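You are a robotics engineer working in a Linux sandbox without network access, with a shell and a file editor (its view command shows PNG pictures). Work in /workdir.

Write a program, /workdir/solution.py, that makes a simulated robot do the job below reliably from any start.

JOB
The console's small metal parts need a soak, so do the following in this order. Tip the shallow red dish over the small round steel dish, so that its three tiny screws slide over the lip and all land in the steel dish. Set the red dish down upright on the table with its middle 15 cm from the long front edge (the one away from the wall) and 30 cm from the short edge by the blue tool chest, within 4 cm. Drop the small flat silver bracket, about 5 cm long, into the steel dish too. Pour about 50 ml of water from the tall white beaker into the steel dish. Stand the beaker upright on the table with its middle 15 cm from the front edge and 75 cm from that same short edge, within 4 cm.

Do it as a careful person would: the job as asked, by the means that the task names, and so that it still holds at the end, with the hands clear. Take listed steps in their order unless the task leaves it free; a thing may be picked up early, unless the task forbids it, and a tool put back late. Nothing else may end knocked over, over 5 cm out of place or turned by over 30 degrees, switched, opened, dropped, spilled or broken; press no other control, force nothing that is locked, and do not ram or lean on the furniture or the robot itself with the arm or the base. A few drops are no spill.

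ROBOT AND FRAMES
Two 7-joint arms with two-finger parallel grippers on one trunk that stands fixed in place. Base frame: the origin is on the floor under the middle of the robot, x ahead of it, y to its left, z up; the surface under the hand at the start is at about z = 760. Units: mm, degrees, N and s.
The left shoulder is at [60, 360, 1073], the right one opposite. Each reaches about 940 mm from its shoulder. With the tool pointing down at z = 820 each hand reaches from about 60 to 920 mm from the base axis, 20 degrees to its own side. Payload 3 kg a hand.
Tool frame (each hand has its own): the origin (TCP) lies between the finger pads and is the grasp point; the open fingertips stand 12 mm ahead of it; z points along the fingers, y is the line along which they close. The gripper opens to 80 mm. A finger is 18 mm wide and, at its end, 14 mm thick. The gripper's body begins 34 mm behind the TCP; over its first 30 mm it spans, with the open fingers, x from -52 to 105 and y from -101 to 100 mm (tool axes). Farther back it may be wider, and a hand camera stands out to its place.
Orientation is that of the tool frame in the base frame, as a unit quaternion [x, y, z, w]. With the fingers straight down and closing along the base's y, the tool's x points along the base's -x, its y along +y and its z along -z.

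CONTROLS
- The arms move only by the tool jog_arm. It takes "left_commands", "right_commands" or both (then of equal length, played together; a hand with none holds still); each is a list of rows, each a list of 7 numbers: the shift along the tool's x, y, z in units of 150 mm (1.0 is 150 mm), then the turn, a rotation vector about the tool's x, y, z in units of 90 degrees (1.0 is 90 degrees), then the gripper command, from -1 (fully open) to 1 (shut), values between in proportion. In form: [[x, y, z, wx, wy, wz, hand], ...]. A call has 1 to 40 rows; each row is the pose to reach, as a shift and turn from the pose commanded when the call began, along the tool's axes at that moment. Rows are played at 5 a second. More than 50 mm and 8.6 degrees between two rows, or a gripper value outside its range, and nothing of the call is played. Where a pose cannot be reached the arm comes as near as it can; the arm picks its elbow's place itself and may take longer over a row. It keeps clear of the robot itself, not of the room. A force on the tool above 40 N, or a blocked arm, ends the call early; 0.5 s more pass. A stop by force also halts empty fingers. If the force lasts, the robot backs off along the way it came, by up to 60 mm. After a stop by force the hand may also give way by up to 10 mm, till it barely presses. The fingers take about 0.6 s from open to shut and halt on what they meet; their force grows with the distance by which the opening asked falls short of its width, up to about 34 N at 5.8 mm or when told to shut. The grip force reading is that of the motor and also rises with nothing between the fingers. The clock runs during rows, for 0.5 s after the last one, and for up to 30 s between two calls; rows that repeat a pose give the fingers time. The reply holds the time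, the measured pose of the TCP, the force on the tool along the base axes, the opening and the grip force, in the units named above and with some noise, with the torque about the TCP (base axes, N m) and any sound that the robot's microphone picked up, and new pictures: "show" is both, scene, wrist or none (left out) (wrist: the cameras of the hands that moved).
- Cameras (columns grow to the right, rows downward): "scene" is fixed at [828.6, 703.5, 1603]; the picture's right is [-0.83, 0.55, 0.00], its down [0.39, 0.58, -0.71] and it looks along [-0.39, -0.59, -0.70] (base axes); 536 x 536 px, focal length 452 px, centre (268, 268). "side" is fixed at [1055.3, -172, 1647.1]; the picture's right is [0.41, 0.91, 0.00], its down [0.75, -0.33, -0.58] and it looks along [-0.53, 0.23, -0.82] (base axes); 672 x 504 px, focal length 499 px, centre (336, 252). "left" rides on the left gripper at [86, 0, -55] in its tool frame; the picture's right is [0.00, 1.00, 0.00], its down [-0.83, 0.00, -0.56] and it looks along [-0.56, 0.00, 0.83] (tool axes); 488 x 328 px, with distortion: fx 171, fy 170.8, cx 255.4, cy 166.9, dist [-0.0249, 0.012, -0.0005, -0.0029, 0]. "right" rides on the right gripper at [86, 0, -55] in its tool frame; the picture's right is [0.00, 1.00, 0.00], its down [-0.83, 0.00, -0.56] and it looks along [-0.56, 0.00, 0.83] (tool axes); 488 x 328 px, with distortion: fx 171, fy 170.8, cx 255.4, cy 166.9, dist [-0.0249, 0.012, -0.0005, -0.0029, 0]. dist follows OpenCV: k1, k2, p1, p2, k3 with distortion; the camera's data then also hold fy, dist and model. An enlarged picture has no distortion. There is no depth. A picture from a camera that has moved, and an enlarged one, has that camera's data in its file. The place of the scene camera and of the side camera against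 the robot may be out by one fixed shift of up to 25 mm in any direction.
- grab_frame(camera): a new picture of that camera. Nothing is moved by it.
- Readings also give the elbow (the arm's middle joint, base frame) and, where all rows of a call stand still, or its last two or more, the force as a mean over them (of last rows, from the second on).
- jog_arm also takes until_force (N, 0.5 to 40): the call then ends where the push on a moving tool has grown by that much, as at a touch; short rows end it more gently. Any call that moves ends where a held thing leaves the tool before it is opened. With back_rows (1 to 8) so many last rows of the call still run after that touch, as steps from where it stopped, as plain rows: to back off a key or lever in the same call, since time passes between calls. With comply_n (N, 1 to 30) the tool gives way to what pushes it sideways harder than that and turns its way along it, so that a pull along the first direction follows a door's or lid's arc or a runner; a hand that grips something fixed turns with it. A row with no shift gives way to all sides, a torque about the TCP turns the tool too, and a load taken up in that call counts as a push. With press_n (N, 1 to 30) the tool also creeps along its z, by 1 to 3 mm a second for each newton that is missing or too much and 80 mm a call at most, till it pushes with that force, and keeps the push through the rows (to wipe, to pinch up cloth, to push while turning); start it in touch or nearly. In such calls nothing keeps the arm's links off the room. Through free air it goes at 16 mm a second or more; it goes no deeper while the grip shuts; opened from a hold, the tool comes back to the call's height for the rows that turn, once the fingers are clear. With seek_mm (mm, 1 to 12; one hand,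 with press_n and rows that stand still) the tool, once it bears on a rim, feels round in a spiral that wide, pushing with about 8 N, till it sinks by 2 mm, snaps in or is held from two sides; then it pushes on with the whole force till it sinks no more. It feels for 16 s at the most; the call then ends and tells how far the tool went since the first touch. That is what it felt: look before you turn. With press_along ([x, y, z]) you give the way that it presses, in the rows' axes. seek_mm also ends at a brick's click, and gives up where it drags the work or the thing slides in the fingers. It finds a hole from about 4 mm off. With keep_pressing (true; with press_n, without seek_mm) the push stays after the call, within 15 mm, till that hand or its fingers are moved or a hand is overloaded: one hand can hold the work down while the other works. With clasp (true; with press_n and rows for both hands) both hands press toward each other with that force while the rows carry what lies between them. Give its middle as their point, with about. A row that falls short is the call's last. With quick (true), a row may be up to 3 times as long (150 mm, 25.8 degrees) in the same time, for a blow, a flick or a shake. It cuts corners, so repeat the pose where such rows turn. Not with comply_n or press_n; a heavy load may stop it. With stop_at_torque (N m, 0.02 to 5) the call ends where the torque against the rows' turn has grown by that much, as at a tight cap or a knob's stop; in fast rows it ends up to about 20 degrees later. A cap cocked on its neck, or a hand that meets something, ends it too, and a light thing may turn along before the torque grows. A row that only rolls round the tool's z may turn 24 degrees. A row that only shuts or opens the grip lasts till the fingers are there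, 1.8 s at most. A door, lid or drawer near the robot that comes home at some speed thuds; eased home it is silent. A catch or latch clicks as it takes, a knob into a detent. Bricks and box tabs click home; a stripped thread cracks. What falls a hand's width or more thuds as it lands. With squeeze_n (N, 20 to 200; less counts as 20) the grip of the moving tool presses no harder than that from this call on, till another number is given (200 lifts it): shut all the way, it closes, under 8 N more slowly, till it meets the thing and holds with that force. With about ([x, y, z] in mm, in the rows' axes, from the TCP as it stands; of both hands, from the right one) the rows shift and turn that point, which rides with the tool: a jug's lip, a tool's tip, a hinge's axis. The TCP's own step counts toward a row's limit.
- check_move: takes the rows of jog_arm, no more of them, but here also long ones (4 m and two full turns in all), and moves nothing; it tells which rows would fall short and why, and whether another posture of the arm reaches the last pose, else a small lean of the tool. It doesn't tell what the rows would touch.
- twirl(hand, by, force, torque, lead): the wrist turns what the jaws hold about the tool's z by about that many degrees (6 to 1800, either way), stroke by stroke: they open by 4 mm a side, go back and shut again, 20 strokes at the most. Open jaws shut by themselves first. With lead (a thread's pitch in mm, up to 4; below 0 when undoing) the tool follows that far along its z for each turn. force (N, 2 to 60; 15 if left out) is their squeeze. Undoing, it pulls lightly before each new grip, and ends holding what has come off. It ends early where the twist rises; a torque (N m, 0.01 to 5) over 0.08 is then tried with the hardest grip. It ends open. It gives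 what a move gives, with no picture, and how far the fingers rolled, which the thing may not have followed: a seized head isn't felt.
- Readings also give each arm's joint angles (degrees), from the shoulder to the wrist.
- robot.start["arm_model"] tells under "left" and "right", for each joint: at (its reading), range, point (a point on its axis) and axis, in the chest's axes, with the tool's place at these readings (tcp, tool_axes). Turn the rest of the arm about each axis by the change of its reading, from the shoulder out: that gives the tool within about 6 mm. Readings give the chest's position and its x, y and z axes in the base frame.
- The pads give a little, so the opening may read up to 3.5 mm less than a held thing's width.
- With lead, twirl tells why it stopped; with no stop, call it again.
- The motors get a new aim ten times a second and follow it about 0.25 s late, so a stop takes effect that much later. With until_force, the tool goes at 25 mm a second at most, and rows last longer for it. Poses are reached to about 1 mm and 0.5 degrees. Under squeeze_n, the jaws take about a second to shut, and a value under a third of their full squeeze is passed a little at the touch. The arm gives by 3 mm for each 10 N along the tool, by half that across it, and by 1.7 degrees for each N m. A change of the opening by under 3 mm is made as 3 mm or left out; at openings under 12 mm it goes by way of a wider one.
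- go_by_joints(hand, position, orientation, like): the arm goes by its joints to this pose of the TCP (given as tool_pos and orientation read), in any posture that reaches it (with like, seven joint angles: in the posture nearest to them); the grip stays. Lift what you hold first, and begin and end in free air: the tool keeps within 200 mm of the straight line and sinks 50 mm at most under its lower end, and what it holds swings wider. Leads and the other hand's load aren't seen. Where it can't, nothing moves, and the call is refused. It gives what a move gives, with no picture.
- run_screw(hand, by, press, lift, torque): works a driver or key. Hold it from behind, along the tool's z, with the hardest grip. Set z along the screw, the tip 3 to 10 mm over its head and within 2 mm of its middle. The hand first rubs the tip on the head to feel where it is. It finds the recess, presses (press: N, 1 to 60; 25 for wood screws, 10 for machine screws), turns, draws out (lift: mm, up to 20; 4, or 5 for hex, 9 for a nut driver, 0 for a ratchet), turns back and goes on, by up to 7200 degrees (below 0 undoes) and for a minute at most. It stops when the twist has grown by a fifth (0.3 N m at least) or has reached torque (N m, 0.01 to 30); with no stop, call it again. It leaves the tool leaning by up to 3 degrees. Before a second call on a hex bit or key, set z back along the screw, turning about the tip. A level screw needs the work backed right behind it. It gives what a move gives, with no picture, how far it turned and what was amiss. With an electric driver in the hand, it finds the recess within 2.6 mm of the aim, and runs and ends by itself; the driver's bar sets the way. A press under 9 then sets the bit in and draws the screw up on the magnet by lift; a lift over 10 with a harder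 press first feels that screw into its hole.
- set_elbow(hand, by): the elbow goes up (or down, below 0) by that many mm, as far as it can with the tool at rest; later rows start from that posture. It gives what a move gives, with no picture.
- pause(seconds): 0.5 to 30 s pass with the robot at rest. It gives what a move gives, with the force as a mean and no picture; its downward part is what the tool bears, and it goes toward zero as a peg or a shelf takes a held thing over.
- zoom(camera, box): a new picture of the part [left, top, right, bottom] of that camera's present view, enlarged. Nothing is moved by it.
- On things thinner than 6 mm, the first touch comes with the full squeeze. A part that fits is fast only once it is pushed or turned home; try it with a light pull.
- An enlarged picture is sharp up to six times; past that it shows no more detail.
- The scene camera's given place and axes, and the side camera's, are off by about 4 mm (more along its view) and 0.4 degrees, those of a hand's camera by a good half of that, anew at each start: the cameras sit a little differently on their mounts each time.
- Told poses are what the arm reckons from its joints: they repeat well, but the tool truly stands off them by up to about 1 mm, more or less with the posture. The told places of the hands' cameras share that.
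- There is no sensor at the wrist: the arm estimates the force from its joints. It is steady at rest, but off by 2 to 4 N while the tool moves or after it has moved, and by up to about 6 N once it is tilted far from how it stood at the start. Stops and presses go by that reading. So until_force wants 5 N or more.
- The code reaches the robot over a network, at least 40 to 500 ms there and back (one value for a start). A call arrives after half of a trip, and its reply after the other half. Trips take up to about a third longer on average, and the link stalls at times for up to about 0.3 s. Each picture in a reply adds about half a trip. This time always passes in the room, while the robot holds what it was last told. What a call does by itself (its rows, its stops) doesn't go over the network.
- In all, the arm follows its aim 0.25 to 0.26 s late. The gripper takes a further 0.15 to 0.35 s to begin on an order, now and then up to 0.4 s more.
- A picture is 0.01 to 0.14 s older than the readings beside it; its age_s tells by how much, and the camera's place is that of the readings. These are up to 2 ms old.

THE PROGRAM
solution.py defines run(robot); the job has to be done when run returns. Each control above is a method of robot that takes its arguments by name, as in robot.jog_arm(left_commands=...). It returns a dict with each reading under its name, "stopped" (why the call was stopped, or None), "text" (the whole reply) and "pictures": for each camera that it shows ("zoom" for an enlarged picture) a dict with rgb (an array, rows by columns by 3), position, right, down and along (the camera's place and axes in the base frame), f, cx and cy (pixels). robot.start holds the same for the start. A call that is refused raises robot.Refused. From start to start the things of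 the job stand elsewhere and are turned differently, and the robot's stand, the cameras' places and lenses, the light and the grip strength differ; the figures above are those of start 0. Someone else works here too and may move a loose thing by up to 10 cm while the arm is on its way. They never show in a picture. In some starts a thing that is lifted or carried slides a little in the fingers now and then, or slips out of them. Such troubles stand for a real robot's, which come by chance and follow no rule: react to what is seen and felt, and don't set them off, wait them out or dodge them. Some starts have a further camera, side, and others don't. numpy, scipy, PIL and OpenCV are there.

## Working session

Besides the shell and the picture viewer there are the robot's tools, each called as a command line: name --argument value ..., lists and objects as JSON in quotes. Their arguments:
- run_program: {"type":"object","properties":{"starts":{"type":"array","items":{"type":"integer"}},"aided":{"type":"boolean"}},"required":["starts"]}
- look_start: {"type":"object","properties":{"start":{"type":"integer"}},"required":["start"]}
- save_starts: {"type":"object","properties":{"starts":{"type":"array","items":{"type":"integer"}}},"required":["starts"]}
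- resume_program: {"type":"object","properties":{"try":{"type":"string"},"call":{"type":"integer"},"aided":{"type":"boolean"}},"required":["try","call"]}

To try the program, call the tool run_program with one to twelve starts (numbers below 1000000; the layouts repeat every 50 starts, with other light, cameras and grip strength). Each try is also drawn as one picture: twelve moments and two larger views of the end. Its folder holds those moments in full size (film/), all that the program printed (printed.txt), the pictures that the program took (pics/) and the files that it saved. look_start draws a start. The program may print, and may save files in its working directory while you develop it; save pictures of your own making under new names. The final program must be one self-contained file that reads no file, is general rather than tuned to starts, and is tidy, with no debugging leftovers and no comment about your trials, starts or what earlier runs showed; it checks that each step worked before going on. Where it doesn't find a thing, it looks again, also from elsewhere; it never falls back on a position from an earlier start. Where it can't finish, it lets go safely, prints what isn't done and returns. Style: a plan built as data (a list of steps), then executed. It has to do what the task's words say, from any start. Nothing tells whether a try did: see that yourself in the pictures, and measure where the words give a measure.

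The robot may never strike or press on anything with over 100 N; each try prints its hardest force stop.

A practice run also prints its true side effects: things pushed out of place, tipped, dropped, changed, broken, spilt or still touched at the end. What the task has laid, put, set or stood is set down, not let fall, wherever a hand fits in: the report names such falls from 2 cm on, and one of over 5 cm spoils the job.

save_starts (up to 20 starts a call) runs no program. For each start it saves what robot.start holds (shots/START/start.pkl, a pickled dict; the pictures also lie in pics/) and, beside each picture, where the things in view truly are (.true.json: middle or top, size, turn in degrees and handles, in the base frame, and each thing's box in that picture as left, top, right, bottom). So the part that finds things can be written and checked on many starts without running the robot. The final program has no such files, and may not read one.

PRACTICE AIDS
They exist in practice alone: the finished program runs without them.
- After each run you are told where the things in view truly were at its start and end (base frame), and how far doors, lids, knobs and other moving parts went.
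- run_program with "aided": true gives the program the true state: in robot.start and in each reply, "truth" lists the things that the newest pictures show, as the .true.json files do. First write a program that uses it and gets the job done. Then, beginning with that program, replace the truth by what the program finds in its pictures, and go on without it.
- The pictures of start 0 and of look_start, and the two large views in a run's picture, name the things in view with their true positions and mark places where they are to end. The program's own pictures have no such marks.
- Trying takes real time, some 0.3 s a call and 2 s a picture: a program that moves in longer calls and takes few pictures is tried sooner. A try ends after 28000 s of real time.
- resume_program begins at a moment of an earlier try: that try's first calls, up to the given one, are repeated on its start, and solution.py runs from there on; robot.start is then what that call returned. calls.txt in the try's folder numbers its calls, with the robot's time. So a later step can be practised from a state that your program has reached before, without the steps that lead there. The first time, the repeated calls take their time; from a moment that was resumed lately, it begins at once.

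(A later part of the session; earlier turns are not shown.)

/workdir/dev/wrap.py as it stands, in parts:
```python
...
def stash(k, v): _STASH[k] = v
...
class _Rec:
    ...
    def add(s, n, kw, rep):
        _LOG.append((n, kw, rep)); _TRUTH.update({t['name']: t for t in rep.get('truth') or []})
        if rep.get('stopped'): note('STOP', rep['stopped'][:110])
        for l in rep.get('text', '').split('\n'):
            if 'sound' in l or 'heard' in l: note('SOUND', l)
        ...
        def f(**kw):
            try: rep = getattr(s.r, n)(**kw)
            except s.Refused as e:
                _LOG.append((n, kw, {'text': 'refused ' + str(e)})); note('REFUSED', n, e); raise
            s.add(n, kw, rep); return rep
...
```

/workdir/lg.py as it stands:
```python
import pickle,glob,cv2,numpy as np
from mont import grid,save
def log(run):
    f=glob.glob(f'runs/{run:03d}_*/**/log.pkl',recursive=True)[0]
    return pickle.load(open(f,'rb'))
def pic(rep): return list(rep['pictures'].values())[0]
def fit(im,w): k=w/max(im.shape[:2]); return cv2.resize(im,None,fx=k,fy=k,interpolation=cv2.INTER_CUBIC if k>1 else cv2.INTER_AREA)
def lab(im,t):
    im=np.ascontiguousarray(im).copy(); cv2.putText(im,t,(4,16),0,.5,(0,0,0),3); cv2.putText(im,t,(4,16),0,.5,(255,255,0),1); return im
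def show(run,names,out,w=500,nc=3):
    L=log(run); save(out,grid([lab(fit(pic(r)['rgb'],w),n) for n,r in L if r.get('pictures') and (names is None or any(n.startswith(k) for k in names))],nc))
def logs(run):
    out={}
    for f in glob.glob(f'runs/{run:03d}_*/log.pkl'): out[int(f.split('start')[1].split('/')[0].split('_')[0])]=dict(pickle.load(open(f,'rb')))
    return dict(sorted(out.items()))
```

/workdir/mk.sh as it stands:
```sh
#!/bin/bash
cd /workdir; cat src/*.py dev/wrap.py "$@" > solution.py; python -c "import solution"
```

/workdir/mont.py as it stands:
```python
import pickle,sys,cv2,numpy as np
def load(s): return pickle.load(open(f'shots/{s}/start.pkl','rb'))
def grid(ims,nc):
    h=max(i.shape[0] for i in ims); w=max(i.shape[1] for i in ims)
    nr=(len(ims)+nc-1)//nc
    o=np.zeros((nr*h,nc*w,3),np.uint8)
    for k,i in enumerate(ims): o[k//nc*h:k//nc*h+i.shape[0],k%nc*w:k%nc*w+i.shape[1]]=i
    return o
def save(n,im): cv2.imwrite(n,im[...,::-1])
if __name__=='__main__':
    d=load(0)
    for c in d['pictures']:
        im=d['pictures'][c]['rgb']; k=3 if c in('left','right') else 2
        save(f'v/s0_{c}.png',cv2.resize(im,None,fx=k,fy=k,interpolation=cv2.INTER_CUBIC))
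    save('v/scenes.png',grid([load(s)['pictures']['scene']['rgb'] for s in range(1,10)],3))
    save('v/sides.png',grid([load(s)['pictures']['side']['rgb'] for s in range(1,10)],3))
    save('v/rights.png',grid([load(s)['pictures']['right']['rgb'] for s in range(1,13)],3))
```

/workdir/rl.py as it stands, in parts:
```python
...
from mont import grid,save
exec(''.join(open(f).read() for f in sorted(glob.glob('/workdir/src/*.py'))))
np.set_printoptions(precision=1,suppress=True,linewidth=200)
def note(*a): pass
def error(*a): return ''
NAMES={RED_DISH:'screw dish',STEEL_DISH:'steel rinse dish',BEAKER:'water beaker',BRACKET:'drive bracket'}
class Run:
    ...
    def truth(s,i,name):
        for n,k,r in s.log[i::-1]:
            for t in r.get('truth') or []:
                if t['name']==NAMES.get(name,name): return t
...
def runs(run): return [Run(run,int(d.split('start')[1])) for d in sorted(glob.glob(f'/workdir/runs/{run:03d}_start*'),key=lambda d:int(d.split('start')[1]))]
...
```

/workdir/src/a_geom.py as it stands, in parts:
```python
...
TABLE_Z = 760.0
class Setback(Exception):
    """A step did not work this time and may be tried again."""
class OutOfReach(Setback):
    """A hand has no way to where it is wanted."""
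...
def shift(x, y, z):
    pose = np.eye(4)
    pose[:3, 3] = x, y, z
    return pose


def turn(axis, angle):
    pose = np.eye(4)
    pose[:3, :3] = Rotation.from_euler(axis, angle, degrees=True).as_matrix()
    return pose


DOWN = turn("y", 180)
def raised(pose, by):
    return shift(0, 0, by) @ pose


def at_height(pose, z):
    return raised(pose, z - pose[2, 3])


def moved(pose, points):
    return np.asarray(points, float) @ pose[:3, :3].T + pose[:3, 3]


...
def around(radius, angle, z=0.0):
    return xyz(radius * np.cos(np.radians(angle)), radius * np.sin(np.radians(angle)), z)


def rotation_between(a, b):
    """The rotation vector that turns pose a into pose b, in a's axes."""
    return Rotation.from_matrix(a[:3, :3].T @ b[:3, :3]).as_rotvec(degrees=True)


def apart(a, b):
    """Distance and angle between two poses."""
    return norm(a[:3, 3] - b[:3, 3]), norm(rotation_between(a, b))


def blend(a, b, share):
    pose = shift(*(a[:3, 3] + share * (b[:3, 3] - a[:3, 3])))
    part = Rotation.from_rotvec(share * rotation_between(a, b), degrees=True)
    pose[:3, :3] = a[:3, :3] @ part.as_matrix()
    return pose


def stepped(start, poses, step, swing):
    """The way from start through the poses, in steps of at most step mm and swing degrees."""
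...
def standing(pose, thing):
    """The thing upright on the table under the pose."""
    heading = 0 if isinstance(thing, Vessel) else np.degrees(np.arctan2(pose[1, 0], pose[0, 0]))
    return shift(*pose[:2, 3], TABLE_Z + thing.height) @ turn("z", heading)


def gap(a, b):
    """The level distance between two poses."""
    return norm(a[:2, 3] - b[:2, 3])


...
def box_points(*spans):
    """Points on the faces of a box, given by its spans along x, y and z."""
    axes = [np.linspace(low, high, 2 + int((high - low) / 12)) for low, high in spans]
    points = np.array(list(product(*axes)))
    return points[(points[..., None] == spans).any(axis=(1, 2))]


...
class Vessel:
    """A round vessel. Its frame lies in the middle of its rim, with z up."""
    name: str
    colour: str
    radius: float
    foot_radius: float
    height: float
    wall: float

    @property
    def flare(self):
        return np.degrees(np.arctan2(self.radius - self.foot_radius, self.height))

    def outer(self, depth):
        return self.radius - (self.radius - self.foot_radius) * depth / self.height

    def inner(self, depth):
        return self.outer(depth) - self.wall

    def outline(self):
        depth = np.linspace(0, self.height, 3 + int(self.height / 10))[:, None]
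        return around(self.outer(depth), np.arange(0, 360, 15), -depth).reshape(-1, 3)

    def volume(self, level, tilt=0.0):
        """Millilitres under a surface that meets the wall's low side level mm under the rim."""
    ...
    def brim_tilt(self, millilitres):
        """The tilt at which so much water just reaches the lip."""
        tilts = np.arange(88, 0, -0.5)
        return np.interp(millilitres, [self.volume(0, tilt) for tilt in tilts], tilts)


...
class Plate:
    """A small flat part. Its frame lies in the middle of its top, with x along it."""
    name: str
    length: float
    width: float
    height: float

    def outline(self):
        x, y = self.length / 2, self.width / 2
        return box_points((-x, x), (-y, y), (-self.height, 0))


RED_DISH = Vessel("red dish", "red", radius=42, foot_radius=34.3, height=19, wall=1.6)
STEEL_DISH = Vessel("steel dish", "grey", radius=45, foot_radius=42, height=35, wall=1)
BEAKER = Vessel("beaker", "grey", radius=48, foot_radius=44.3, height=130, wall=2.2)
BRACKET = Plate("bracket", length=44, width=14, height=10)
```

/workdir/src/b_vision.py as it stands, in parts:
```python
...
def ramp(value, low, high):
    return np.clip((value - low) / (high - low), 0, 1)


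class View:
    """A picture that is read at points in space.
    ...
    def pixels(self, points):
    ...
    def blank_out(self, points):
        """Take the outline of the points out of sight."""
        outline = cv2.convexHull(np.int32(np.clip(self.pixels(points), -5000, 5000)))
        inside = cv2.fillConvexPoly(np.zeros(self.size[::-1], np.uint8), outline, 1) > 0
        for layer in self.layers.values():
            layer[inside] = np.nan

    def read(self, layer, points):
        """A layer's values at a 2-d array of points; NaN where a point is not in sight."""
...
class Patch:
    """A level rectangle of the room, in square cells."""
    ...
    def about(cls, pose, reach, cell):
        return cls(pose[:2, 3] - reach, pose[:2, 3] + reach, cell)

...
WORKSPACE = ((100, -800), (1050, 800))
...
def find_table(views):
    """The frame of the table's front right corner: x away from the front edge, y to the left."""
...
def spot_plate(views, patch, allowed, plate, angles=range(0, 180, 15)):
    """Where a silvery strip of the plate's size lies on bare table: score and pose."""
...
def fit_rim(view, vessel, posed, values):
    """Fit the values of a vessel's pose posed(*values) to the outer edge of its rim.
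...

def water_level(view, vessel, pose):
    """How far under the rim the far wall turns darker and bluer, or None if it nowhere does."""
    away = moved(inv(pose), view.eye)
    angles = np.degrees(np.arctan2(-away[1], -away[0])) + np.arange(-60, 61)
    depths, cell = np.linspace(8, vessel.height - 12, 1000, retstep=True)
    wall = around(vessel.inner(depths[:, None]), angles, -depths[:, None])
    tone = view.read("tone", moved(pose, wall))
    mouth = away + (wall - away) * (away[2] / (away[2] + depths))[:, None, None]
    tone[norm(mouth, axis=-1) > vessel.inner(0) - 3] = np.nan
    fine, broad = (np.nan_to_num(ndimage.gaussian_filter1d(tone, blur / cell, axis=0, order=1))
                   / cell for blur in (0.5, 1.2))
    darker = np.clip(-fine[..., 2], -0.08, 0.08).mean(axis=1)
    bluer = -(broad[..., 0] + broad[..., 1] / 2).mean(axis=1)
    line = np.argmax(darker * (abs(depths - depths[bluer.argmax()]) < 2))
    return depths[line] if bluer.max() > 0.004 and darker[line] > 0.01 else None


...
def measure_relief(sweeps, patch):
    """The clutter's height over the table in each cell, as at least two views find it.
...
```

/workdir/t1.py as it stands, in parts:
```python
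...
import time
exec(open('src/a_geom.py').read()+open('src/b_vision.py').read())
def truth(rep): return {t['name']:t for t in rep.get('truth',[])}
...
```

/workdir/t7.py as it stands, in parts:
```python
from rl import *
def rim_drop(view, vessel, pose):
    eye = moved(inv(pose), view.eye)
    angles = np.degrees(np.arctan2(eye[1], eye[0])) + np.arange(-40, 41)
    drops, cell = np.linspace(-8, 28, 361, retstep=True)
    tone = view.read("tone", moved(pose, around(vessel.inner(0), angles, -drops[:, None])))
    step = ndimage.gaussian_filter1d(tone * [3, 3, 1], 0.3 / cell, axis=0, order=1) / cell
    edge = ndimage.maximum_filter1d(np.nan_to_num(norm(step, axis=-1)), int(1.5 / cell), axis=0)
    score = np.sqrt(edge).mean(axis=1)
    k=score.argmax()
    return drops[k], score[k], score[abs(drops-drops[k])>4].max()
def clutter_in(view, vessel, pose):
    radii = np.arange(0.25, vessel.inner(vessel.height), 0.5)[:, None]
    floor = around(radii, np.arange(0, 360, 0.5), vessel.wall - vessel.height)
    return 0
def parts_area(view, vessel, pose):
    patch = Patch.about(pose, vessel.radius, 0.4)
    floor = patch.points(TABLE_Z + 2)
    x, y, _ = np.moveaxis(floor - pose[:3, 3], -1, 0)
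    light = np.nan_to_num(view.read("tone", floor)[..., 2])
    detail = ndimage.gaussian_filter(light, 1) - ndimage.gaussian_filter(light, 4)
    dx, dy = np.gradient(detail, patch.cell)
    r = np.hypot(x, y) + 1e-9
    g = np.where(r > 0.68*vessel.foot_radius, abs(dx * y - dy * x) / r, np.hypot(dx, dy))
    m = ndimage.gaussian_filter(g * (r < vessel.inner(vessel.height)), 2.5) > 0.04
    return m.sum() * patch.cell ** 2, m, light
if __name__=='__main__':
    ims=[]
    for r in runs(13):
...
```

View /workdir/v/a.png

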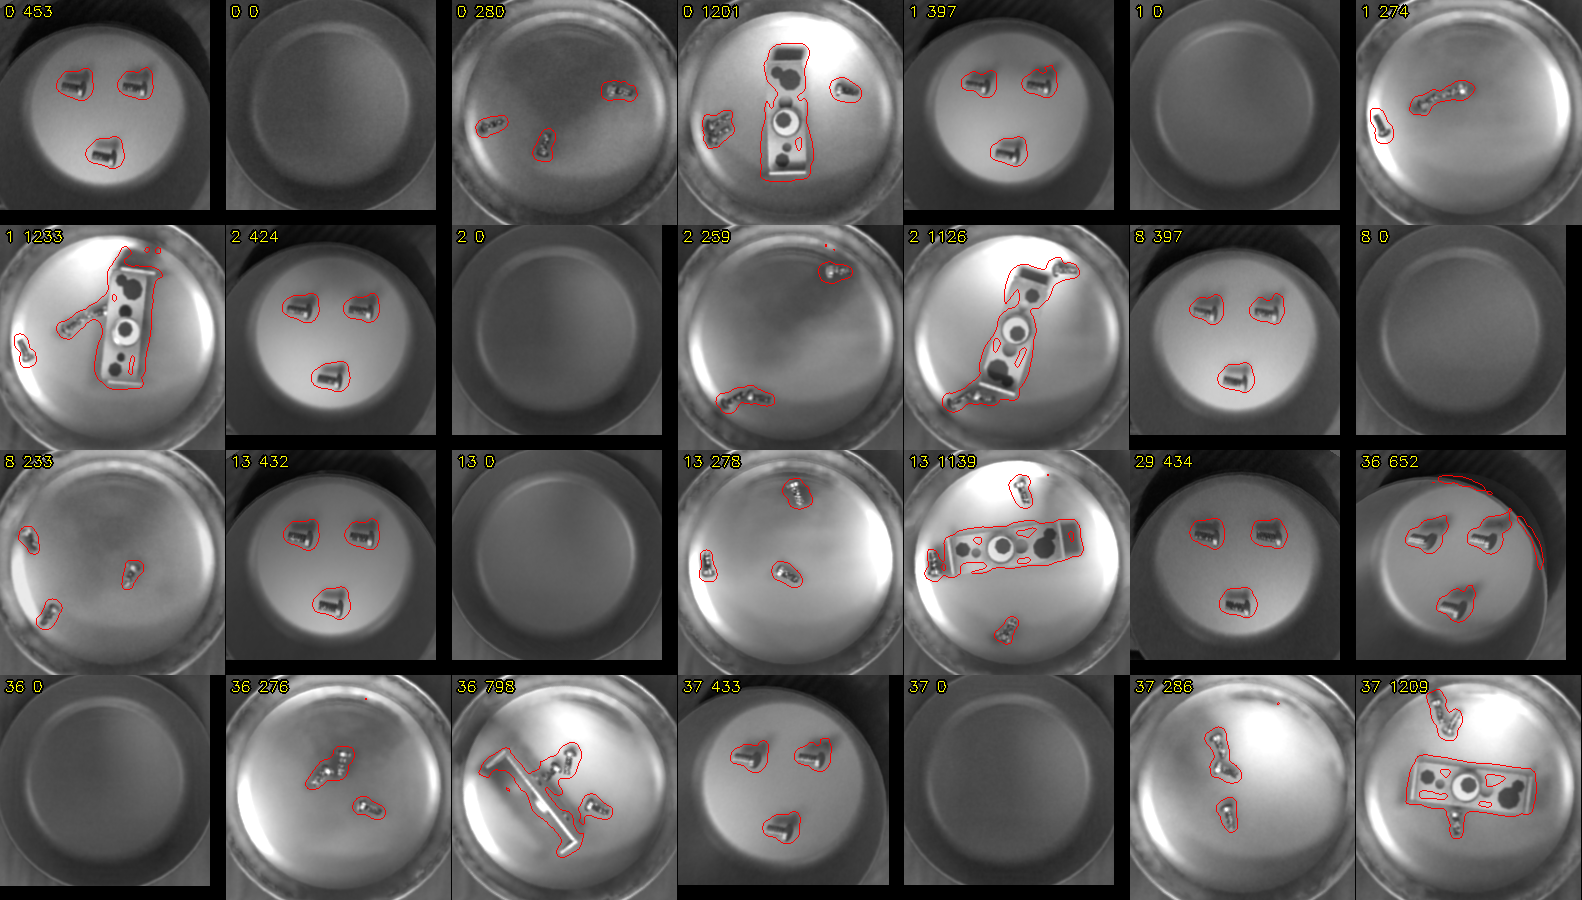

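```bash
cd /workdir && cp -r src src_013 && python - <<'E'
import re
def sub(f,a,b,n=1):
    s=open(f).read(); assert s.count(a)>=1,(f,a); open(f,'w').write(s.replace(a,b) if n==0 else s.replace(a,b,n))
sub('src/a_geom.py','''    def outer(self, depth):''','''    @property
    def deep(self):
        return self.height > self.radius

    def outer(self, depth):''')
sub('src/a_geom.py','''    width: float
    height: float
''','''    width: float
    height: float
    deep = False
''')
sub('src/b_vision.py','''def water_level(view''','''def rim_drop(view, vessel, pose):
    """How far under its place at that pose the near side of a vessel's rim shows."""
    eye = moved(inv(pose), view.eye)
    angles = np.degrees(np.arctan2(eye[1], eye[0])) + np.arange(-40, 41)
    drops, cell = np.linspace(-8, 28, 361, retstep=True)
    tone = view.read("tone", moved(pose, around(vessel.inner(0), angles, -drops[:, None])))
    step = ndimage.gaussian_filter1d(tone * [3, 3, 1], 0.3 / cell, axis=0, order=1)
    edge = ndimage.maximum_filter1d(np.nan_to_num(norm(step, axis=-1)), 15, axis=0)
    return drops[np.sqrt(edge).mean(axis=1).argmax()]


def parts_area(view, vessel, pose):
    """The square millimetres of a dish's smooth floor that show the fine detail of parts."""
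    patch = Patch.about(pose, vessel.radius, 0.4)
    floor = patch.points(TABLE_Z + 2)
    x, y, _ = np.moveaxis(floor - pose[:3, 3], -1, 0)
    radius = np.maximum(np.hypot(x, y), patch.cell)
    light = np.nan_to_num(view.read("tone", floor)[..., 2])
    detail = ndimage.gaussian_filter(light, 1) - ndimage.gaussian_filter(light, 4)
    dx, dy = np.gradient(detail, patch.cell)
    along_wall = abs(dx * y - dy * x) / radius
    edges = np.where(radius > 0.68 * vessel.foot_radius, along_wall, np.hypot(dx, dy))
    edges *= radius < vessel.inner(vessel.height)
    return (ndimage.gaussian_filter(edges, 2.5) > 0.04).sum() * patch.cell ** 2


def water_level(view''')
E
cat > src/c_hand.py <<'E'


# ---------------------------------------------------------------- the hands

CAMERA = shift(86, 0, -55)
HAND_BODY = np.vstack([
    box_points((-26, 26), (-101, 101), (-100, -35)),    # gripper
    box_points((-52, -26), (-20, 20), (-100, -35)),     # its connector
    box_points((26, 105), (-22, 22), (-110, -46)),      # camera
    *(around(radius, np.arange(0, 360, 6), z)           # wrist links, to whichever side they stand
      for radius, z in product((50, 70, 90, 110, 130), (-155, -205, -255))),
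])


def camera_at(eye, heading, pitch):
    """The tool pose that puts its camera at eye; with more pitch it looks more steeply down."""
    return shift(*eye) @ turn("z", heading) @ DOWN @ turn("y", pitch) @ inv(CAMERA)


class Hand:
    """One arm with its gripper and camera.

    pose is what the tool was last told, seat is the pose of its load in the tool frame, and
    rim_mark is how the camera saw the rim of a deep load when the fingers shut.
    """

    def __init__(self, robot, side):
        self.robot, self.side, self.reply = robot, side, robot.start
        self.outward = 1 if side == "left" else -1
        self.shoulder = np.array([60, 360 * self.outward, 1073])
        self.rest = shift(450, 480 * self.outward, 1140) @ turn("z", -85 * self.outward) @ DOWN
        self.pose = self.measured()
        self.aperture = 80.0
        self.load = self.seat = self.rim_mark = None

    def reading(self, name):
        return self.reply[f"{self.side}_{name}"]

    def measured(self):
        pose = shift(*self.reading("tool_pos"))
        pose[:3, :3] = Rotation.from_quat(self.reading("orientation")).as_matrix()
        return pose

    def hull(self, aperture=None):
        """Points on the hand and its load in the tool frame."""
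        half = (aperture or self.reading("opening")) / 2
        parts = [HAND_BODY, box_points((-9, 9), (-half - 14, half + 14), (-20, 12)),
                 box_points((-10, 10), (-half - 24, half + 24), (-35, -20))]
        if self.load:
            parts.append(moved(self.seat, self.load.outline()))
        return np.vstack(parts)

    def strain(self, pose):
        """By how many mm the pose stretches or folds the arm beyond what is easy."""
        x, y, z = moved(inv(pose), self.shoulder)
        stretch = np.hypot(np.hypot(x, y) - 88, z + 207)
        wrist = moved(pose, (0, 0, -207)) - self.shoulder
        return np.inf if stretch > 725 else max(stretch - 670, 340 - norm(wrist[:2]), 0)

    def commands(self, way):
        rows, last = [], np.zeros(3)
        for pose in way:
            short = rotation_between(self.pose, pose)
            long = short * (1 - 360 / max(norm(short), 1e-9))
            last = short if norm(short - last) <= norm(long - last) else long
            offset = moved(inv(self.pose), pose[:3, 3])
            rows.append(np.r_[offset / 150, last / 90, 1 - self.aperture / 40].tolist())
        return {f"{self.side}_commands": rows}

    def first_miss(self, way):
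        """The index of the first pose of the way that the arm falls short of, or None."""
        try:
            text = self.robot.check_move(**self.commands(way))["text"]
        except self.robot.Refused:
            return 0
        if "every row is in reach" in text:
            return None
        return min(map(int, re.findall(r"rows? (\d+)", text)), default=1) - 1

    def play(self, rows, **options):
        """Go through the poses at five a second; returns why the arm stopped early, or None."""
        for first in range(0, len(rows), 40):
            part = rows[first:first + 40]
            self.reply = self.robot.jog_arm(**self.commands(part), **options)
            distance, angle = apart(part[-1], self.measured())
            on_track = not self.reply["stopped"] and distance < 4 and angle < 1.5
            if not on_track and not self.reply["stopped"]: note("OFFTRACK", distance, angle)
            self.pose = blend(part[-1], self.measured(), 0.3 if on_track else 1)
            if self.reply["stopped"]:
                break
        if self.load and self.reading("opening") < 0.8:
            raise Setback(f"the {self.load.name} left the fingers")
        return self.reply["stopped"]

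    def move(self, *poses, step=40.0, swing=8.0):
        stopped = self.play(stepped(self.pose, poses, step, swing))
        if stopped:
            raise Setback(stopped)

    def feel(self, pose):
        """Move gently until something is touched; returns how far the pose is then still away."""
        for force in (6, 8):
            self.play(stepped(self.pose, [pose], 4, 2), until_force=force)
            if apart(self.pose, pose)[0] < 4:
                break
        return apart(self.pose, pose)[0]

    def grip(self, aperture):
        self.aperture = aperture
        self.play([self.pose] * 3)
        return self.reading("opening")

    def look(self):
        picture = self.robot.grab_frame(camera=self.side)["pictures"][self.side]
        return View(picture, self.measured(), self.reading("opening"))

    def zoom(self, view, points):
        """An enlarged view of where the points lie in this camera's present view."""
        where = view.pixels(points)
        low = np.clip(where.min(axis=0) - 8, 0, view.size - 30)
        high = np.clip(where.max(axis=0) + 8, low + 30, view.size)
        reply = self.robot.zoom(camera=self.side, box=np.r_[low, high].astype(int).tolist())
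        return View(reply["pictures"]["zoom"], view.tool, view.opening)

    def check_seat(self):
        """Follow a deep vessel that has slid along the pads."""
        if not self.load.deep:
            return
        view = self.look()
        drop = rim_drop(view, self.load, view.tool @ self.seat)
        if self.rim_mark is None:
            self.rim_mark = drop
        elif drop - self.rim_mark > 3:
            self.seat = raised(self.seat, drop - self.rim_mark)
        note("seat", drop - self.rim_mark, error(self.load, view.tool @ self.seat), self.reading("opening"))
        if inv(self.seat)[2, 3] > -4:
            raise Setback(f"the {self.load.name} is sliding out of the fingers")


# ---------------------------------------------------------------- the bench

Option = namedtuple("Option", "cost way choice", defaults=[None])
LOOKS_DOWN = ((18, 0), (35, 10), (5, 40), (-5, 140), (-15, 260))


def spot(thing):
    return spot_vessel if isinstance(thing, Vessel) else spot_plate


class Bench:
    """What is known of the table and the things on it, and the hands' ways among them."""

    def __init__(self, robot):
        self.hands = {side: Hand(robot, side) for side in ("right", "left")}
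        self.patch = Patch(*WORKSPACE, 5.0)
        self.relief = np.full((self.patch.x.size, self.patch.y.size), 200.0)
        self.table = None
        self.places = {}
        self.lost = set()
        self.failed_grasps = []
        self.water = None

    def other(self, hand):
        return next(other for other in self.hands.values() if other is not hand)

    def footprint(self, thing, extra):
        local = moved(inv(self.places[thing]), self.patch.points(0))
        x, y, _ = np.moveaxis(abs(local), -1, 0)
        if isinstance(thing, Vessel):
            return np.hypot(x, y) < thing.radius + extra
        return (x < thing.length / 2 + extra) & (y < thing.width / 2 + extra)

    def heights(self, leave_out=None):
        things = self.places.keys() - {leave_out}
        return np.max([self.relief, *(self.footprint(one, 1) * one.height for one in things)], axis=0)

    def cover(self, margin):
        """The heights above which a point keeps about so far from everything."""
        disc = np.hypot(*self.patch.offsets(margin)) <= margin + 1
        return TABLE_Z + 0.6 * margin + ndimage.grey_dilation(self.heights(), footprint=disc)

    def lift_needed(self, cover, hull, poses):
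        """By how much the poses have to rise for the hull to stay above the cover."""
        points = np.vstack([moved(pose, hull) for pose in poses])
        return (cover[self.patch.cells(points)] - points[:, 2]).max()

    def room(self, leave_out=None):
        """For cubic cells over the table, the distance from what stands on it; negative inside."""
        cell = self.patch.cell
        solid = self.heights(leave_out)[..., None] > np.arange(cell / 2, 250, cell)
        outside, inside = (ndimage.distance_transform_edt(part) for part in (~solid, solid))
        return cell * np.where(solid, 0.5 - inside, outside - 0.5)

    def clearance(self, room, hull, poses):
        points = np.vstack([moved(pose, hull) for pose in poses])
        first = self.patch.points(TABLE_Z + self.patch.cell / 2)[0, 0]
        cells = (points - first).T / self.patch.cell
        return ndimage.map_coordinates(room, cells, order=1, mode="nearest").min()

    def awkwardness(self, hand, room, hull, poses):
        """A cost that grows as the poses crowd the clutter, strain the arm or twist the wrist."""
        clearance = self.clearance(room, hull, poses)
        crowding = 5 * np.exp(-clearance / 8) if clearance > -7 else np.inf
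        return crowding + max(map(hand.strain, poses)) / 30 + apart(poses[0], DOWN)[1] / 90

    def routes(self, hand, goal, cover):
        """Ways up, across and down to the goal that stay above the cover, lowest first."""
        start, hull = hand.pose, hand.hull()
        level = max(start[2, 3], goal[2, 3])
        ends = at_height(start, level), at_height(goal, level)
        across = np.cross((0, 0, 1), goal[:3, 3] - start[:3, 3]) / max(gap(start, goal), 1)
        spins = (0, 180) if apart(start, goal)[1] > 80 else (0,)
        found = []
        for aside, spin in product((0, 70, -70, 140, -140), spins):
            via = shift(*aside * across) @ blend(*ends, 0.5)
            via[:3, :3] = turn("z", spin)[:3, :3] @ via[:3, :3]
            way = [ends[0], via, ends[1]]
            lift = max(self.lift_needed(cover, hull, stepped(ends[0], way, 20, 10)), 0)
            cost = lift + abs(aside) / 4 + apart(via, DOWN)[1] / 10 + hand.strain(via)
            found.append(Option(cost, [*(raised(pose, lift) for pose in way), goal]))
        return [option.way for option in sorted(found, key=attrgetter("cost"))]

    def approach(self, hand, options):
        """Go to the first pose of the cheapest option whose way is in reach; returns its choice."""
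        cover = self.cover(25)
        pace = {"step": 22, "swing": 6} if hand.load else {}
        feasible = [option for option in options if np.isfinite(option.cost)]
        for rank, option in enumerate(sorted(feasible, key=attrgetter("cost"))[:60]):
            for route in self.routes(hand, option.way[0], cover)[:3]:
                miss = hand.first_miss(route + option.way[1:])
                if miss is None:
                    if rank: note("  rank", rank, option.cost, min(o.cost for o in options))
                    hand.move(*route, **pace)
                    return option.choice
                if miss >= len(route):
                    break
        note("  no way", hand.side, len(feasible))
        raise OutOfReach(f"the {hand.side} hand finds no clear way within its reach")

    def withdraw(self, hand):
        """Take an empty hand to its rest, from where it overlooks the middle of the table."""
        if apart(hand.pose, hand.rest)[0] > 10:
            self.approach(hand, [Option(0, [hand.rest])])
            hand.grip(80)

    def send(self, hand, options_for):
        """Approach with the hand or, if it can't, with the other one: that hand and its choice."""
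        self.withdraw(self.other(hand))
        try:
            return hand, self.approach(hand, options_for(hand))
        except OutOfReach:
            if hand.load:
                raise
        self.withdraw(hand)
        hand = self.other(hand)
        return hand, self.approach(hand, options_for(hand))

    def nearer_hand(self, thing):
        """The hand that carries something, or else the one on the thing's side."""
        return min(self.hands.values(),
                   key=lambda hand: (not hand.load, gap(hand.rest, self.places[thing])))

    def allowed(self, thing, patch):
        """The cells where the thing may be: on the table and not where another vessel is."""
        points = patch.points(TABLE_Z)
        free = (moved(inv(self.table), points)[..., :2] > 10).all(axis=-1)
        for other in self.places.keys() - {thing}:
            if isinstance(other, Vessel):
                free &= norm(points[..., :2] - self.places[other][:2, 3], axis=-1) > other.radius
        return free

    def unmasked(self, view, looker):
        """The view without the loads and the other hand."""
        view.blank_out(moved(self.other(looker).pose, HAND_BODY[HAND_BODY[:, 2] > -120]))
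        for hand in self.hands.values():
            if hand.load:
                view.blank_out(moved(hand.pose @ hand.seat, hand.load.outline() * 1.05))
        return view

    def sight(self, hand, thing, reach):
        """Look, without moving, within reach of the thing's last place: the close view, or None."""
        wide = self.unmasked(hand.look(), hand)
        last = self.places[thing]
        patch = Patch.about(last, reach + 70, 2.0)
        near = norm(patch.points(0)[..., :2] - last[:2, 3], axis=-1) < reach
        score, pose = spot(thing)([wide], patch, near & self.allowed(thing, patch), thing)
        first = score
        if score < 0.05:
            note("sight", hand.side, thing.name, first, "NONE")
            return None
        close = hand.zoom(wide, moved(pose, around(52, np.arange(0, 360, 30))))
        close = self.unmasked(close, hand)
        if isinstance(thing, Vessel):
            middle, score = fit_rim(close, thing, shift, pose[:3, 3])
            scale = (pose[2, 3] - close.eye[2]) / (middle[2] - close.eye[2])
            pose = shift(*close.eye + scale * (middle - close.eye))
            found = score > 0.5 and norm(pose[:3, 3] - middle) < 20
            scale = norm(pose[:3, 3] - middle)
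        else:
            patch = Patch.about(pose, 55, 0.5)
            score, pose = spot_plate([close], patch, True, thing, range(0, 180, 2))
            if apart(pose, last)[1] > 90:
                pose = pose @ turn("z", 180)
            found, scale = score > 0.15, 1
        note("sight", hand.side, thing.name, first, score, scale, pose[:2, 3], error(thing, pose), "" if found else "NONE")
        if found:
            self.places[thing] = pose
            self.lost.discard(thing)
        return close if found else None

    def confirm(self, hand, thing, within):
        """Make sure, with either hand's camera, that the thing still is where it was last seen."""
        before = self.places[thing]
        seen = self.sight(hand, thing, 25) or self.sight(self.other(hand), thing, 25)
        if not seen or max(apart(before, self.places[thing])) > within:
            self.lost.add(thing)
            raise Setback(f"the {thing.name} is no longer at its place")

    def inspect(self, thing):
        """The close view of the thing from above its last place, from higher up if need be."""
        def lookouts(hand):
            for heading, (pitch, back) in product(range(-90, 91, 30), LOOKS_DOWN):
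                pose = camera_at(above - around(back, heading), heading, pitch)
                yield Option(back + hand.strain(pose) + apart(hand.pose, pose)[1] / 5, [pose])

        for height in (230, 330, 430):
            above = raised(self.places[thing], height)[:3, 3]
            hand, _ = self.send(self.nearer_hand(thing), lookouts)
            view = self.sight(hand, thing, 25) or self.sight(hand, thing, 0.6 * height)
            if view:
                return view
        self.lost.add(thing)
        raise Setback(f"the {thing.name} is not to be seen")
E
cat > src/d_job.py <<'E'


# ---------------------------------------------------------------- taking hold and letting go

Grasp = namedtuple("Grasp", "cost tool seat aperture")


def rim_grasps(vessel):
    """Pinches of the wall, with the tool's pose in the vessel's frame.

    In the seat, x points to the lip that is poured over, opposite the fingers.
    """
    for heading, side, pitch in product(range(-150, 151, 15), (1, -1), (0, -10, -20, 12, 25)):
        depth = 22 - 0.35 * abs(pitch) if vessel.deep else -1 - 0.1 * abs(pitch)
        pinch = shift(0, side * (vessel.outer(max(depth, 0)) - 1.4), -depth)
        seated, *steeper = (pinch @ turn("x", side * (less - vessel.flare)) @ DOWN @ turn("y", pitch)
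                            for less in (0, 4, 10))
        seat = inv(seated) @ turn("z", -90 * side)
        for cost, tool in enumerate([seated] if vessel.deep else steeper):
            aperture = 30 if vessel.deep else 18
            yield Grasp(0.8 * cost + abs(pitch) / 15, turn("z", heading) @ tool, seat, aperture)


def plate_grasps(plate):
    """Grips across or along the plate, with the fingertips just above the table."""
    for heading, pitch in product((0, 90, 180, 270), (0, 20, -20)):
        width = plate.length if heading % 180 else plate.width
        tool = turn("z", heading) @ DOWN @ turn("y", pitch)
        tool = raised(tool, 1 - plate.height - moved(tool, [(-9, 0, 12), (9, 0, 12)])[:, 2].min())
        yield Grasp(width / 40 + abs(pitch) / 20, tool, inv(tool), width + 18)


def hover(bench, side, thing):
    """Go above the thing, turned for the best grasp within reach: the hand and that grasp."""
    room = bench.room(thing)

    def options(hand):
        for grasp in (rim_grasps if isinstance(thing, Vessel) else plate_grasps)(thing):
            pose = bench.places[thing] @ grasp.tool
            near, hull = pose @ shift(0, 0, -30), hand.hull(grasp.aperture)
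            failures = sum(max(apart(pose, failed)) < 20 for failed in bench.failed_grasps)
            cost = grasp.cost + 3 * failures + bench.awkwardness(hand, room, hull, [near, pose])
            if moved(pose, HAND_BODY)[:, 2].min() > TABLE_Z + 8:
                yield Option(cost, [raised(near, 55), near, pose], grasp)

    hand, grasp = bench.send(bench.hands[side], options)
    note("grasp", hand.side, bench.clearance(room, hand.hull(grasp.aperture), [bench.places[thing] @ grasp.tool]), grasp.aperture, Rotation.from_matrix((hand.pose @ DOWN)[:3, :3]).as_euler("ZXY", degrees=True))
    return hand, grasp


def pick_up(bench, side, thing):
    """Take hold of the thing and lift it, unless it is held already; returns the hand."""
    for hand in bench.hands.values():
        if hand.load is thing:
            return hand
    hand, grasp = hover(bench, side, thing)
    hand.grip(grasp.aperture)
    bench.confirm(hand, thing, within=12)
    pose = bench.places[thing] @ grasp.tool
    blocked = hand.feel(pose @ shift(0, 0, grasp.tool[2, 3] - 26)) > 4
    bench.confirm(hand, thing, within=9)
    if blocked or hand.feel(pose) > 4 or hand.grip(0) < 1:
        bench.failed_grasps.append(pose)
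        bench.lost.add(thing)
        raise Setback(f"the fingers did not get hold of the {thing.name}")
    note("shut", hand.reading("opening"), hand.pose[:3, 3], hand.reading("force"), hand.reading("joint angles"))
    hand.load, hand.seat, hand.rim_mark = thing, grasp.seat, None
    del bench.places[thing]
    hand.check_seat()
    hand.move(raised(hand.pose, 15), step=4)
    hand.check_seat()
    return hand


def let_go(hand):
    """Open the fingers a little and draw them back."""
    hand.load = None
    hand.grip(min(hand.reading("opening") + 14, 80))
    hand.move(hand.pose @ shift(0, 0, -50), step=12)


def put_down(bench, hand, aim, leeway):
    """Stand the load on free table within leeway of the aim, and let go of it."""
    thing, room, hull, options = hand.load, bench.room(), hand.hull(), []
    offsets = around(np.array([[leeway / 2], [leeway]]), np.arange(0, 360, 45)).reshape(-1, 3)
    for offset, heading in product([np.zeros(3), *offsets], range(0, 360, 20)):
        place = standing(shift(*offset) @ aim, thing) @ turn("z", heading)
        pose = place @ inv(hand.seat)
        cost = 3 * norm(offset) / leeway + bench.awkwardness(hand, room, hull, [pose])
        if (inv(bench.table) @ place)[:2, 3].min() > 70:
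            options.append(Option(cost, [raised(pose, 15), pose], pose))
    bench.approach(hand, options)
    hand.check_seat()
    bottom = moved(hand.pose @ hand.seat, (0, 0, -thing.height))
    left = hand.feel(raised(hand.pose, TABLE_Z - 2 - bottom[2]))
    note("down", left, hand.reading("force"))
    if left > 15:
        raise Setback(f"the {thing.name} met something above the table")
    bench.places[thing] = standing(hand.pose @ hand.seat, thing)
    let_go(hand)


# ---------------------------------------------------------------- tilting a vessel

def tilting_way(bench, hand, over, tilts, cover):
    """Tool poses that tilt the load from beside a dish over it, each as low as the cover allows.

    over is the dish's pose, with x the way that the lip faces.
    """
    hull, way = hand.hull(), []
    for tilt in tilts:
        lip = over @ shift(-12 - 66 * ramp(tilt, 40, 0), 0, 0) @ turn("y", tilt)
        pose = lip @ shift(-hand.load.radius, 0, 0) @ inv(hand.seat)
        way.append(raised(pose, bench.lift_needed(cover, hull, [pose]) + 9 * ramp(tilt, 60, 40)))
    return way


def tilt_over(bench, hand, into, tilts):
    """Take the load through the tilts over a dish; at the first of them nothing leaves it yet."""
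    cover, room, options = bench.cover(10), bench.room(), []
    for heading in range(-180, 180, 15):
        over = bench.places[into] @ turn("z", heading)
        way = tilting_way(bench, hand, over, np.linspace(0, max(tilts) + 3, 10), cover)
        height = np.mean([(pose @ hand.seat)[2, 3] for pose in way])
        options.append(Option(height / 4 + bench.awkwardness(hand, room, HAND_BODY, way), way, heading))
    heading = bench.approach(hand, options)
    note("heading", heading)

    def go_through(angles):
        over = bench.places[into] @ turn("z", heading)
        hand.move(*tilting_way(bench, hand, over, angles, bench.cover(10)), step=25)

    hand.check_seat()
    go_through(np.linspace(0, tilts[0], 15))
    hand.check_seat()
    bench.confirm(hand, into, within=12)
    if hand.load.deep: bench.sight(bench.other(hand), into, 25); bench.sight(hand, into, 25); v = hand.look(); hand.zoom(v, moved(v.tool @ hand.seat, around(55, np.arange(0, 360, 10)))); note("before")
    go_through(tilts)
    note("tilted", tilts[0], max(tilts), hand.pose[:3, 3], hand.reading("joint angles"))
    if hand.load.deep: hand.check_seat(); v = hand.look(); hand.zoom(v, moved(v.tool @ hand.seat, around(55, np.arange(0, 360, 10)))); note("after")
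    go_through(np.linspace(tilts[-1], 0, 18))


def gauge(bench, vessel):
    """The millilitres in a standing vessel, once two slanting looks into it agree."""
    def lookouts(hand):
        for heading, pitch in product(headings, (0, 15)):
            pose = camera_at(moved(bench.places[vessel], around(-85, heading, 135)), heading, pitch)
            yield Option(pitch + hand.strain(pose) + apart(hand.pose, pose)[1] / 5, [pose], heading)

    hand, headings, found = bench.nearer_hand(vessel), set(range(-90, 91, 30)), []
    for _ in range(5):
        hand, heading = bench.send(hand, lookouts)
        headings.remove(heading)
        hand.grip(80)
        view = bench.sight(hand, vessel, 25)
        if view is None:
            bench.inspect(vessel)
            continue
        middle, _ = fit_rim(view, vessel, shift, bench.places[vessel][:3, 3])
        level = water_level(view, vessel, shift(*middle))
        note("level", level, level and vessel.volume(level))
        if level is not None:
            alike = [other for other in found if abs(other - level) < 1]
            if alike:
                return vessel.volume(np.mean([level, *alike]))
            found.append(level)
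    raise Setback(f"the water in the {vessel.name} cannot be made out")


def parts_in(bench, dish):
    view = bench.inspect(dish)
    area = parts_area(view, dish, bench.places[dish])
    note("AREA", dish.name, area)
    return area


# ---------------------------------------------------------------- the steps

def survey(bench):
    """Find the table, the things of the job and the heights of the clutter."""
    views = []
    for hand, aside in product(bench.hands.values(), (130, 290, 450)):
        bench.approach(hand, [Option(0, [camera_at((410, aside * hand.outward, 1260), 0, 20)])])
        views.append(hand.look())
    bench.table = find_table(views[1::3])
    if bench.table is None:
        raise Setback("the table's edges are not to be seen")
    note("table", bench.table[:2, 3], bench.table[1, 0], error("table", bench.table))
    sweeps = []
    for side, stations in (("left", range(670, 1111, 110)), ("right", range(610, 169, -110))):
        hand = bench.hands[side]
        sweeps.append([])
        for station in stations:
            eyes = [moved(bench.table, (depth, station, 420)) for depth in range(280, 99, -20)]
            poses = [camera_at(eye, 0, 12) for eye in eyes]
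            bench.approach(hand, [Option(hand.strain(pose) + rank, [pose])
                                  for rank, pose in enumerate(poses)])
            sweeps[-1].append(hand.look())
        views += sweeps[-1]
    patch = Patch(*WORKSPACE, 2.5)
    relief = measure_relief(sweeps, bench.patch) * bench.allowed(None, bench.patch)
    for thing in (STEEL_DISH, BEAKER, RED_DISH, BRACKET):
        score, pose = spot(thing)(views, patch, bench.allowed(thing, patch), thing)
        note("survey", thing.name, score, spot(thing)(views, patch, bench.allowed(thing, patch) & (norm(patch.points(0)[..., :2] - pose[:2, 3], axis=-1) > 50), thing)[0], pose[:2, 3], error(thing, pose))
        bench.places[thing] = pose
        relief[bench.footprint(thing, 12) & (relief < thing.height + 40)] = 0
    bench.relief = relief
    stash("relief", bench.relief)


def tip(bench, side, source, into):
    parts_in(bench, into)
    hand = pick_up(bench, side, source)
    tilt_over(bench, hand, into, [*range(56, 110, 2), 110, 110, 110, 110])
    parts_in(bench, into)


def set_down(bench, side, thing, where):
    goal = bench.table @ shift(*where, 0)
    put_down(bench, pick_up(bench, side, thing), goal, leeway=20)
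    bench.inspect(thing)
    if gap(bench.places[thing], goal) > 26:
        raise Setback(f"the {thing.name} is off its place")


def drop(bench, side, thing, into):
    hand = pick_up(bench, side, thing)
    room, options = bench.room(), []
    for heading in range(-120, 121, 15):
        tool = turn("z", heading) @ DOWN
        pose = bench.places[into] @ tool
        cost = bench.awkwardness(hand, room, HAND_BODY, [pose])
        options.append(Option(cost, [raised(pose, 60), pose], tool))
    tool = bench.approach(hand, options)
    bench.confirm(hand, into, within=15)
    pose = bench.places[into] @ tool
    hand.move(raised(pose, 24), step=15)
    bench.confirm(hand, into, within=8)
    hand.feel(raised(pose, -2 if hand.reading("opening") < 25 else 16))
    let_go(hand)
    parts_in(bench, into)


def pour(bench, side, source, into, millilitres):
    bench.inspect(into)
    present = gauge(bench, source)
    bench.water = bench.water or present
    first, last = source.brim_tilt(present), source.brim_tilt(bench.water - millilitres) + 1.5
    hand = pick_up(bench, side, source)
    tilt_over(bench, hand, into, [first - 8, first - 6, first - 4, first - 3, *[last] * 15, first - 2, first - 8])


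def finish(bench):
    note("POURED", bench.water - gauge(bench, BEAKER))
    parts_in(bench, STEEL_DISH)
    for hand in bench.hands.values():
        bench.withdraw(hand)


def free_hands(bench):
    """Put down what the hands still hold, and draw them back."""
    for hand in bench.hands.values():
        thing, hand.load = hand.load, None
        if thing and hand.grip(0) > 0.8:
            hand.load = thing
            held = hand.pose @ hand.seat
            level = shift(*held[:3, 3]) @ turn("z", np.degrees(np.arctan2(-held[0, 1], held[1, 1])))
            cover, hull = bench.cover(25), hand.hull()
            way = stepped(hand.pose, [hand.pose, level @ inv(hand.seat)], 10, 5)
            lift = max(bench.lift_needed(cover, hull, way), 0)
            hand.move(*(raised(pose, lift) for pose in way), step=20)
            put_down(bench, hand, held, leeway=200)
        elif thing:
            bench.places[thing] = standing(hand.pose @ hand.seat, thing)
            bench.lost.add(thing)
        if hand.pose[2, 3] < TABLE_Z + 180:
            let_go(hand)


def recover(bench):
    free_hands(bench)
    for thing in list(bench.lost):
        bench.inspect(thing)


PLAN = [
    ("look over the table", survey, {}),
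    ("tip the screws into the steel dish", tip,
     {"side": "right", "source": RED_DISH, "into": STEEL_DISH}),
    ("set the red dish down", set_down,
     {"side": "right", "thing": RED_DISH, "where": (150, 300)}),
    ("drop the bracket into the steel dish", drop,
     {"side": "right", "thing": BRACKET, "into": STEEL_DISH}),
    ("pour 50 ml into the steel dish", pour,
     {"side": "left", "source": BEAKER, "into": STEEL_DISH, "millilitres": 50}),
    ("stand the beaker on the table", set_down,
     {"side": "left", "thing": BEAKER, "where": (150, 750)}),
    ("take the hands away", finish, {}),
]


def run(robot):
    bench = Bench(robot)
    for words, step, arguments in PLAN:
        note("==", words)
        for attempt in range(4):
            try:
                if attempt:
                    recover(bench)
                step(bench, **arguments)
                break
            except Setback as setback:
                note("SETBACK", setback)
                print(f"{words}: {setback}"[:150])
        else:
            return
E
cat > t4.py <<'E'
from rl import *
class Rob:
    def __init__(s,r): s.start=r.log[0][2]
def bench_of(r):
    b=Bench(Rob(r)); b.relief=r.stash['relief']
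    for th in NAMES:
        t=r.truth(50,th); b.places[th]=shift(*t['centre'][:2],760+th.height)@turn('z',t['yaw'] if th is BRACKET else 0)
    t=r.truth(50,'work table'); b.table=shift(t['centre'][0]-520,t['centre'][1]-870,760)
    return b
def eul(p): return Rotation.from_matrix((p@DOWN)[:3,:3]).as_euler('ZXY',degrees=True).round().astype(int)
if __name__=='__main__':
  for r in runs(13):
    b=bench_of(r)
    for th,side in ((RED_DISH,'right'),(BRACKET,'right'),(BEAKER,'left')):
        room=b.room(th); t0=time.time()
        def send(h,f):
            L=sorted(f(h),key=lambda o:o.cost)
            print(r.start,th.name[:4],' | '.join('%.1f c%.0f s%.0f %s'%(o.cost,b.clearance(room,h.hull(o.choice.aperture),o.way[1:]),h.strain(o.way[-1]),eul(o.way[-1])) for o in L[:4]))
            return h,L[0].choice
        b.send=send; hover(b,side,th)
  print(time.time()-t0)
E
./mk.sh && python t4.py
```

```text
0 red  3.1 c5 s0 [ 30 -18   0] | 3.2 c6 s21 [ 15 -18   0] | 4.0 c7 s47 [  0 -18   0] | 4.4 c5 s0 [-150   18    0]
0 brac 2.2 c13 s0 [-82   0   0] | 2.4 c13 s0 [98  0  0] | 3.1 c8 s0 [8 0 0] | 3.7 c10 s0 [-82   0  20]
0 beak 0.0 c185 s0 [ 0 -2  0] | 0.0 c123 s0 [0 2 0] | 0.2 c184 s0 [-15  -2   0] | 0.2 c180 s0 [15 -2  0]
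1 red  3.1 c5 s0 [ 15 -18   0] | 3.1 c5 s2 [  0 -18   0] | 3.2 c5 s0 [ 30 -18   0] | 3.4 c6 s0 [-15 -18 -10]
1 brac 2.1 c12 s0 [51  0  0] | 4.8 c4 s0 [-129    0    0] | 7.8 c-1 s0 [ 51   0 -20] | 8.6 c-1 s0 [-129    0   20]
1 beak 0.0 c106 s0 [0 2 0] | 0.0 c105 s0 [ 0 -2  0] | 0.2 c115 s0 [15 -2  0] | 0.2 c111 s0 [-15   2   0]
2 red  3.5 c9 s19 [ 15 -18  12] | 4.2 c2 s0 [ 30 -18   0] | 4.4 c3 s0 [ 30 -18  12] | 4.5 c3 s0 [-15 -18 -10]
2 brac 4.6 c5 s0 [-34   0  20] | 5.4 c0 s0 [-34   0   0] | 5.7 c2 s0 [56  0  0] | 5.7 c4 s0 [ 56   0 -20]
2 beak 0.0 c97 s0 [ 0 -2  0] | 0.0 c85 s0 [0 2 0] | 0.2 c107 s0 [15 -2  0] | 0.2 c95 s0 [-15   2   0]
8 red  3.9 c5 s24 [  0 -18   0] | 4.6 c4 s20 [-15 -18 -10] | 5.2 c4 s47 [-15 -18   0] | 5.4 c1 s0 [  0 -18 -10]
8 brac 7.4 c1 s0 [-81   0  20] | 8.2 c-2 s0 [-81   0   0] | 9.9 c-2 s0 [ 99   0 -20] | inf c-12 s0 [9 0 0]
8 beak 0.0 c100 s0 [ 0 -2  0] | 0.0 c61 s0 [0 2 0] | 0.2 c107 s0 [-15  -2   0] | 0.2 c99 s0 [15 -2  0]
13 red  3.3 c5 s7 [ 30 -18   0] | 3.6 c6 s33 [ 15 -18   0] | 4.6 c5 s7 [-150   18    0] | 4.7 c7 s27 [-15 -18 -20]
13 brac 2.8 c18 s0 [-86   0  20] | 4.3 c4 s0 [-86   0   0] | 4.8 c3 s0 [94  0  0] | 6.0 c3 s0 [ 94   0 -20]
13 beak 0.0 c294 s0 [ 0 -2  0] | 0.0 c224 s0 [0 2 0] | 0.2 c290 s0 [15 -2  0] | 0.2 c289 s0 [-15  -2   0]
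29 red  7.3 c-0 s34 [ 15 -18 -10] | 7.5 c-1 s40 [ 30 -18   0] | 7.8 c2 s50 [-15 -12 -20] | 8.0 c-0 s32 [  0 -18 -20]
29 brac 2.3 c14 s0 [-99   0   0] | 2.5 c25 s0 [ 81   0 -20] | 2.6 c32 s0 [-99   0  20] | 2.7 c10 s0 [81  0  0]
29 beak 0.0 c110 s0 [0 2 0] | 0.0 c81 s0 [ 0 -2  0] | 0.2 c112 s0 [-15   2   0] | 0.2 c108 s0 [15  2  0]
36 red  5.0 c4 s47 [  0 -18   0] | 5.3 c4 s42 [-15 -18 -10] | 5.7 c-0 s0 [ 30 -18   0] | 5.8 c3 s16 [-15 -18 -20]
36 brac 3.4 c12 s0 [105   0   0] | 5.0 c4 s0 [-75   0   0] | 5.9 c4 s0 [-75   0  20] | 6.9 c3 s0 [105   0 -20]
36 beak 0.0 c63 s0 [0 2 0] | 0.2 c68 s0 [-15   2   0] | 0.2 c65 s0 [15  2  0] | 0.2 c39 s0 [15 -2  0]
37 red  5.8 c1 s0 [ 30 -18  12] | 6.1 c2 s16 [-75 -12   0] | 6.3 c2 s39 [-75 -18   0] | 6.4 c2 s16 [105  12   0]
37 brac 4.4 c5 s0 [66  0  0] | 4.4 c9 s0 [66  0 20] | 5.4 c4 s0 [-114    0    0] | 6.5 c3 s0 [ 66   0 -20]
37 beak 3.0 c55 s31 [15  2 25] | 3.1 c60 s29 [30  2 25] | 3.1 c63 s29 [-30  -2  25] | 3.1 c76 s33 [-15  -2  25]
0.7519650459289551
```

```bash
cd /workdir && cat > ed.py <<'E'
def sub(f,a,b):
    f='/workdir/src/'+{'a':'a_geom','b':'b_vision','c':'c_hand','d':'d_job'}[f]+'.py'
    s=open(f).read(); assert s.count(a)==1,(f,s.count(a),a); open(f,'w').write(s.replace(a,b))
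E
python - <<'E'
from ed import *
sub('c','self.seat = raised(self.seat, drop - self.rim_mark)','self.seat = self.seat @ shift(0, 0, self.rim_mark - drop)')
E
./mk.sh
```

```text
(no output)
```

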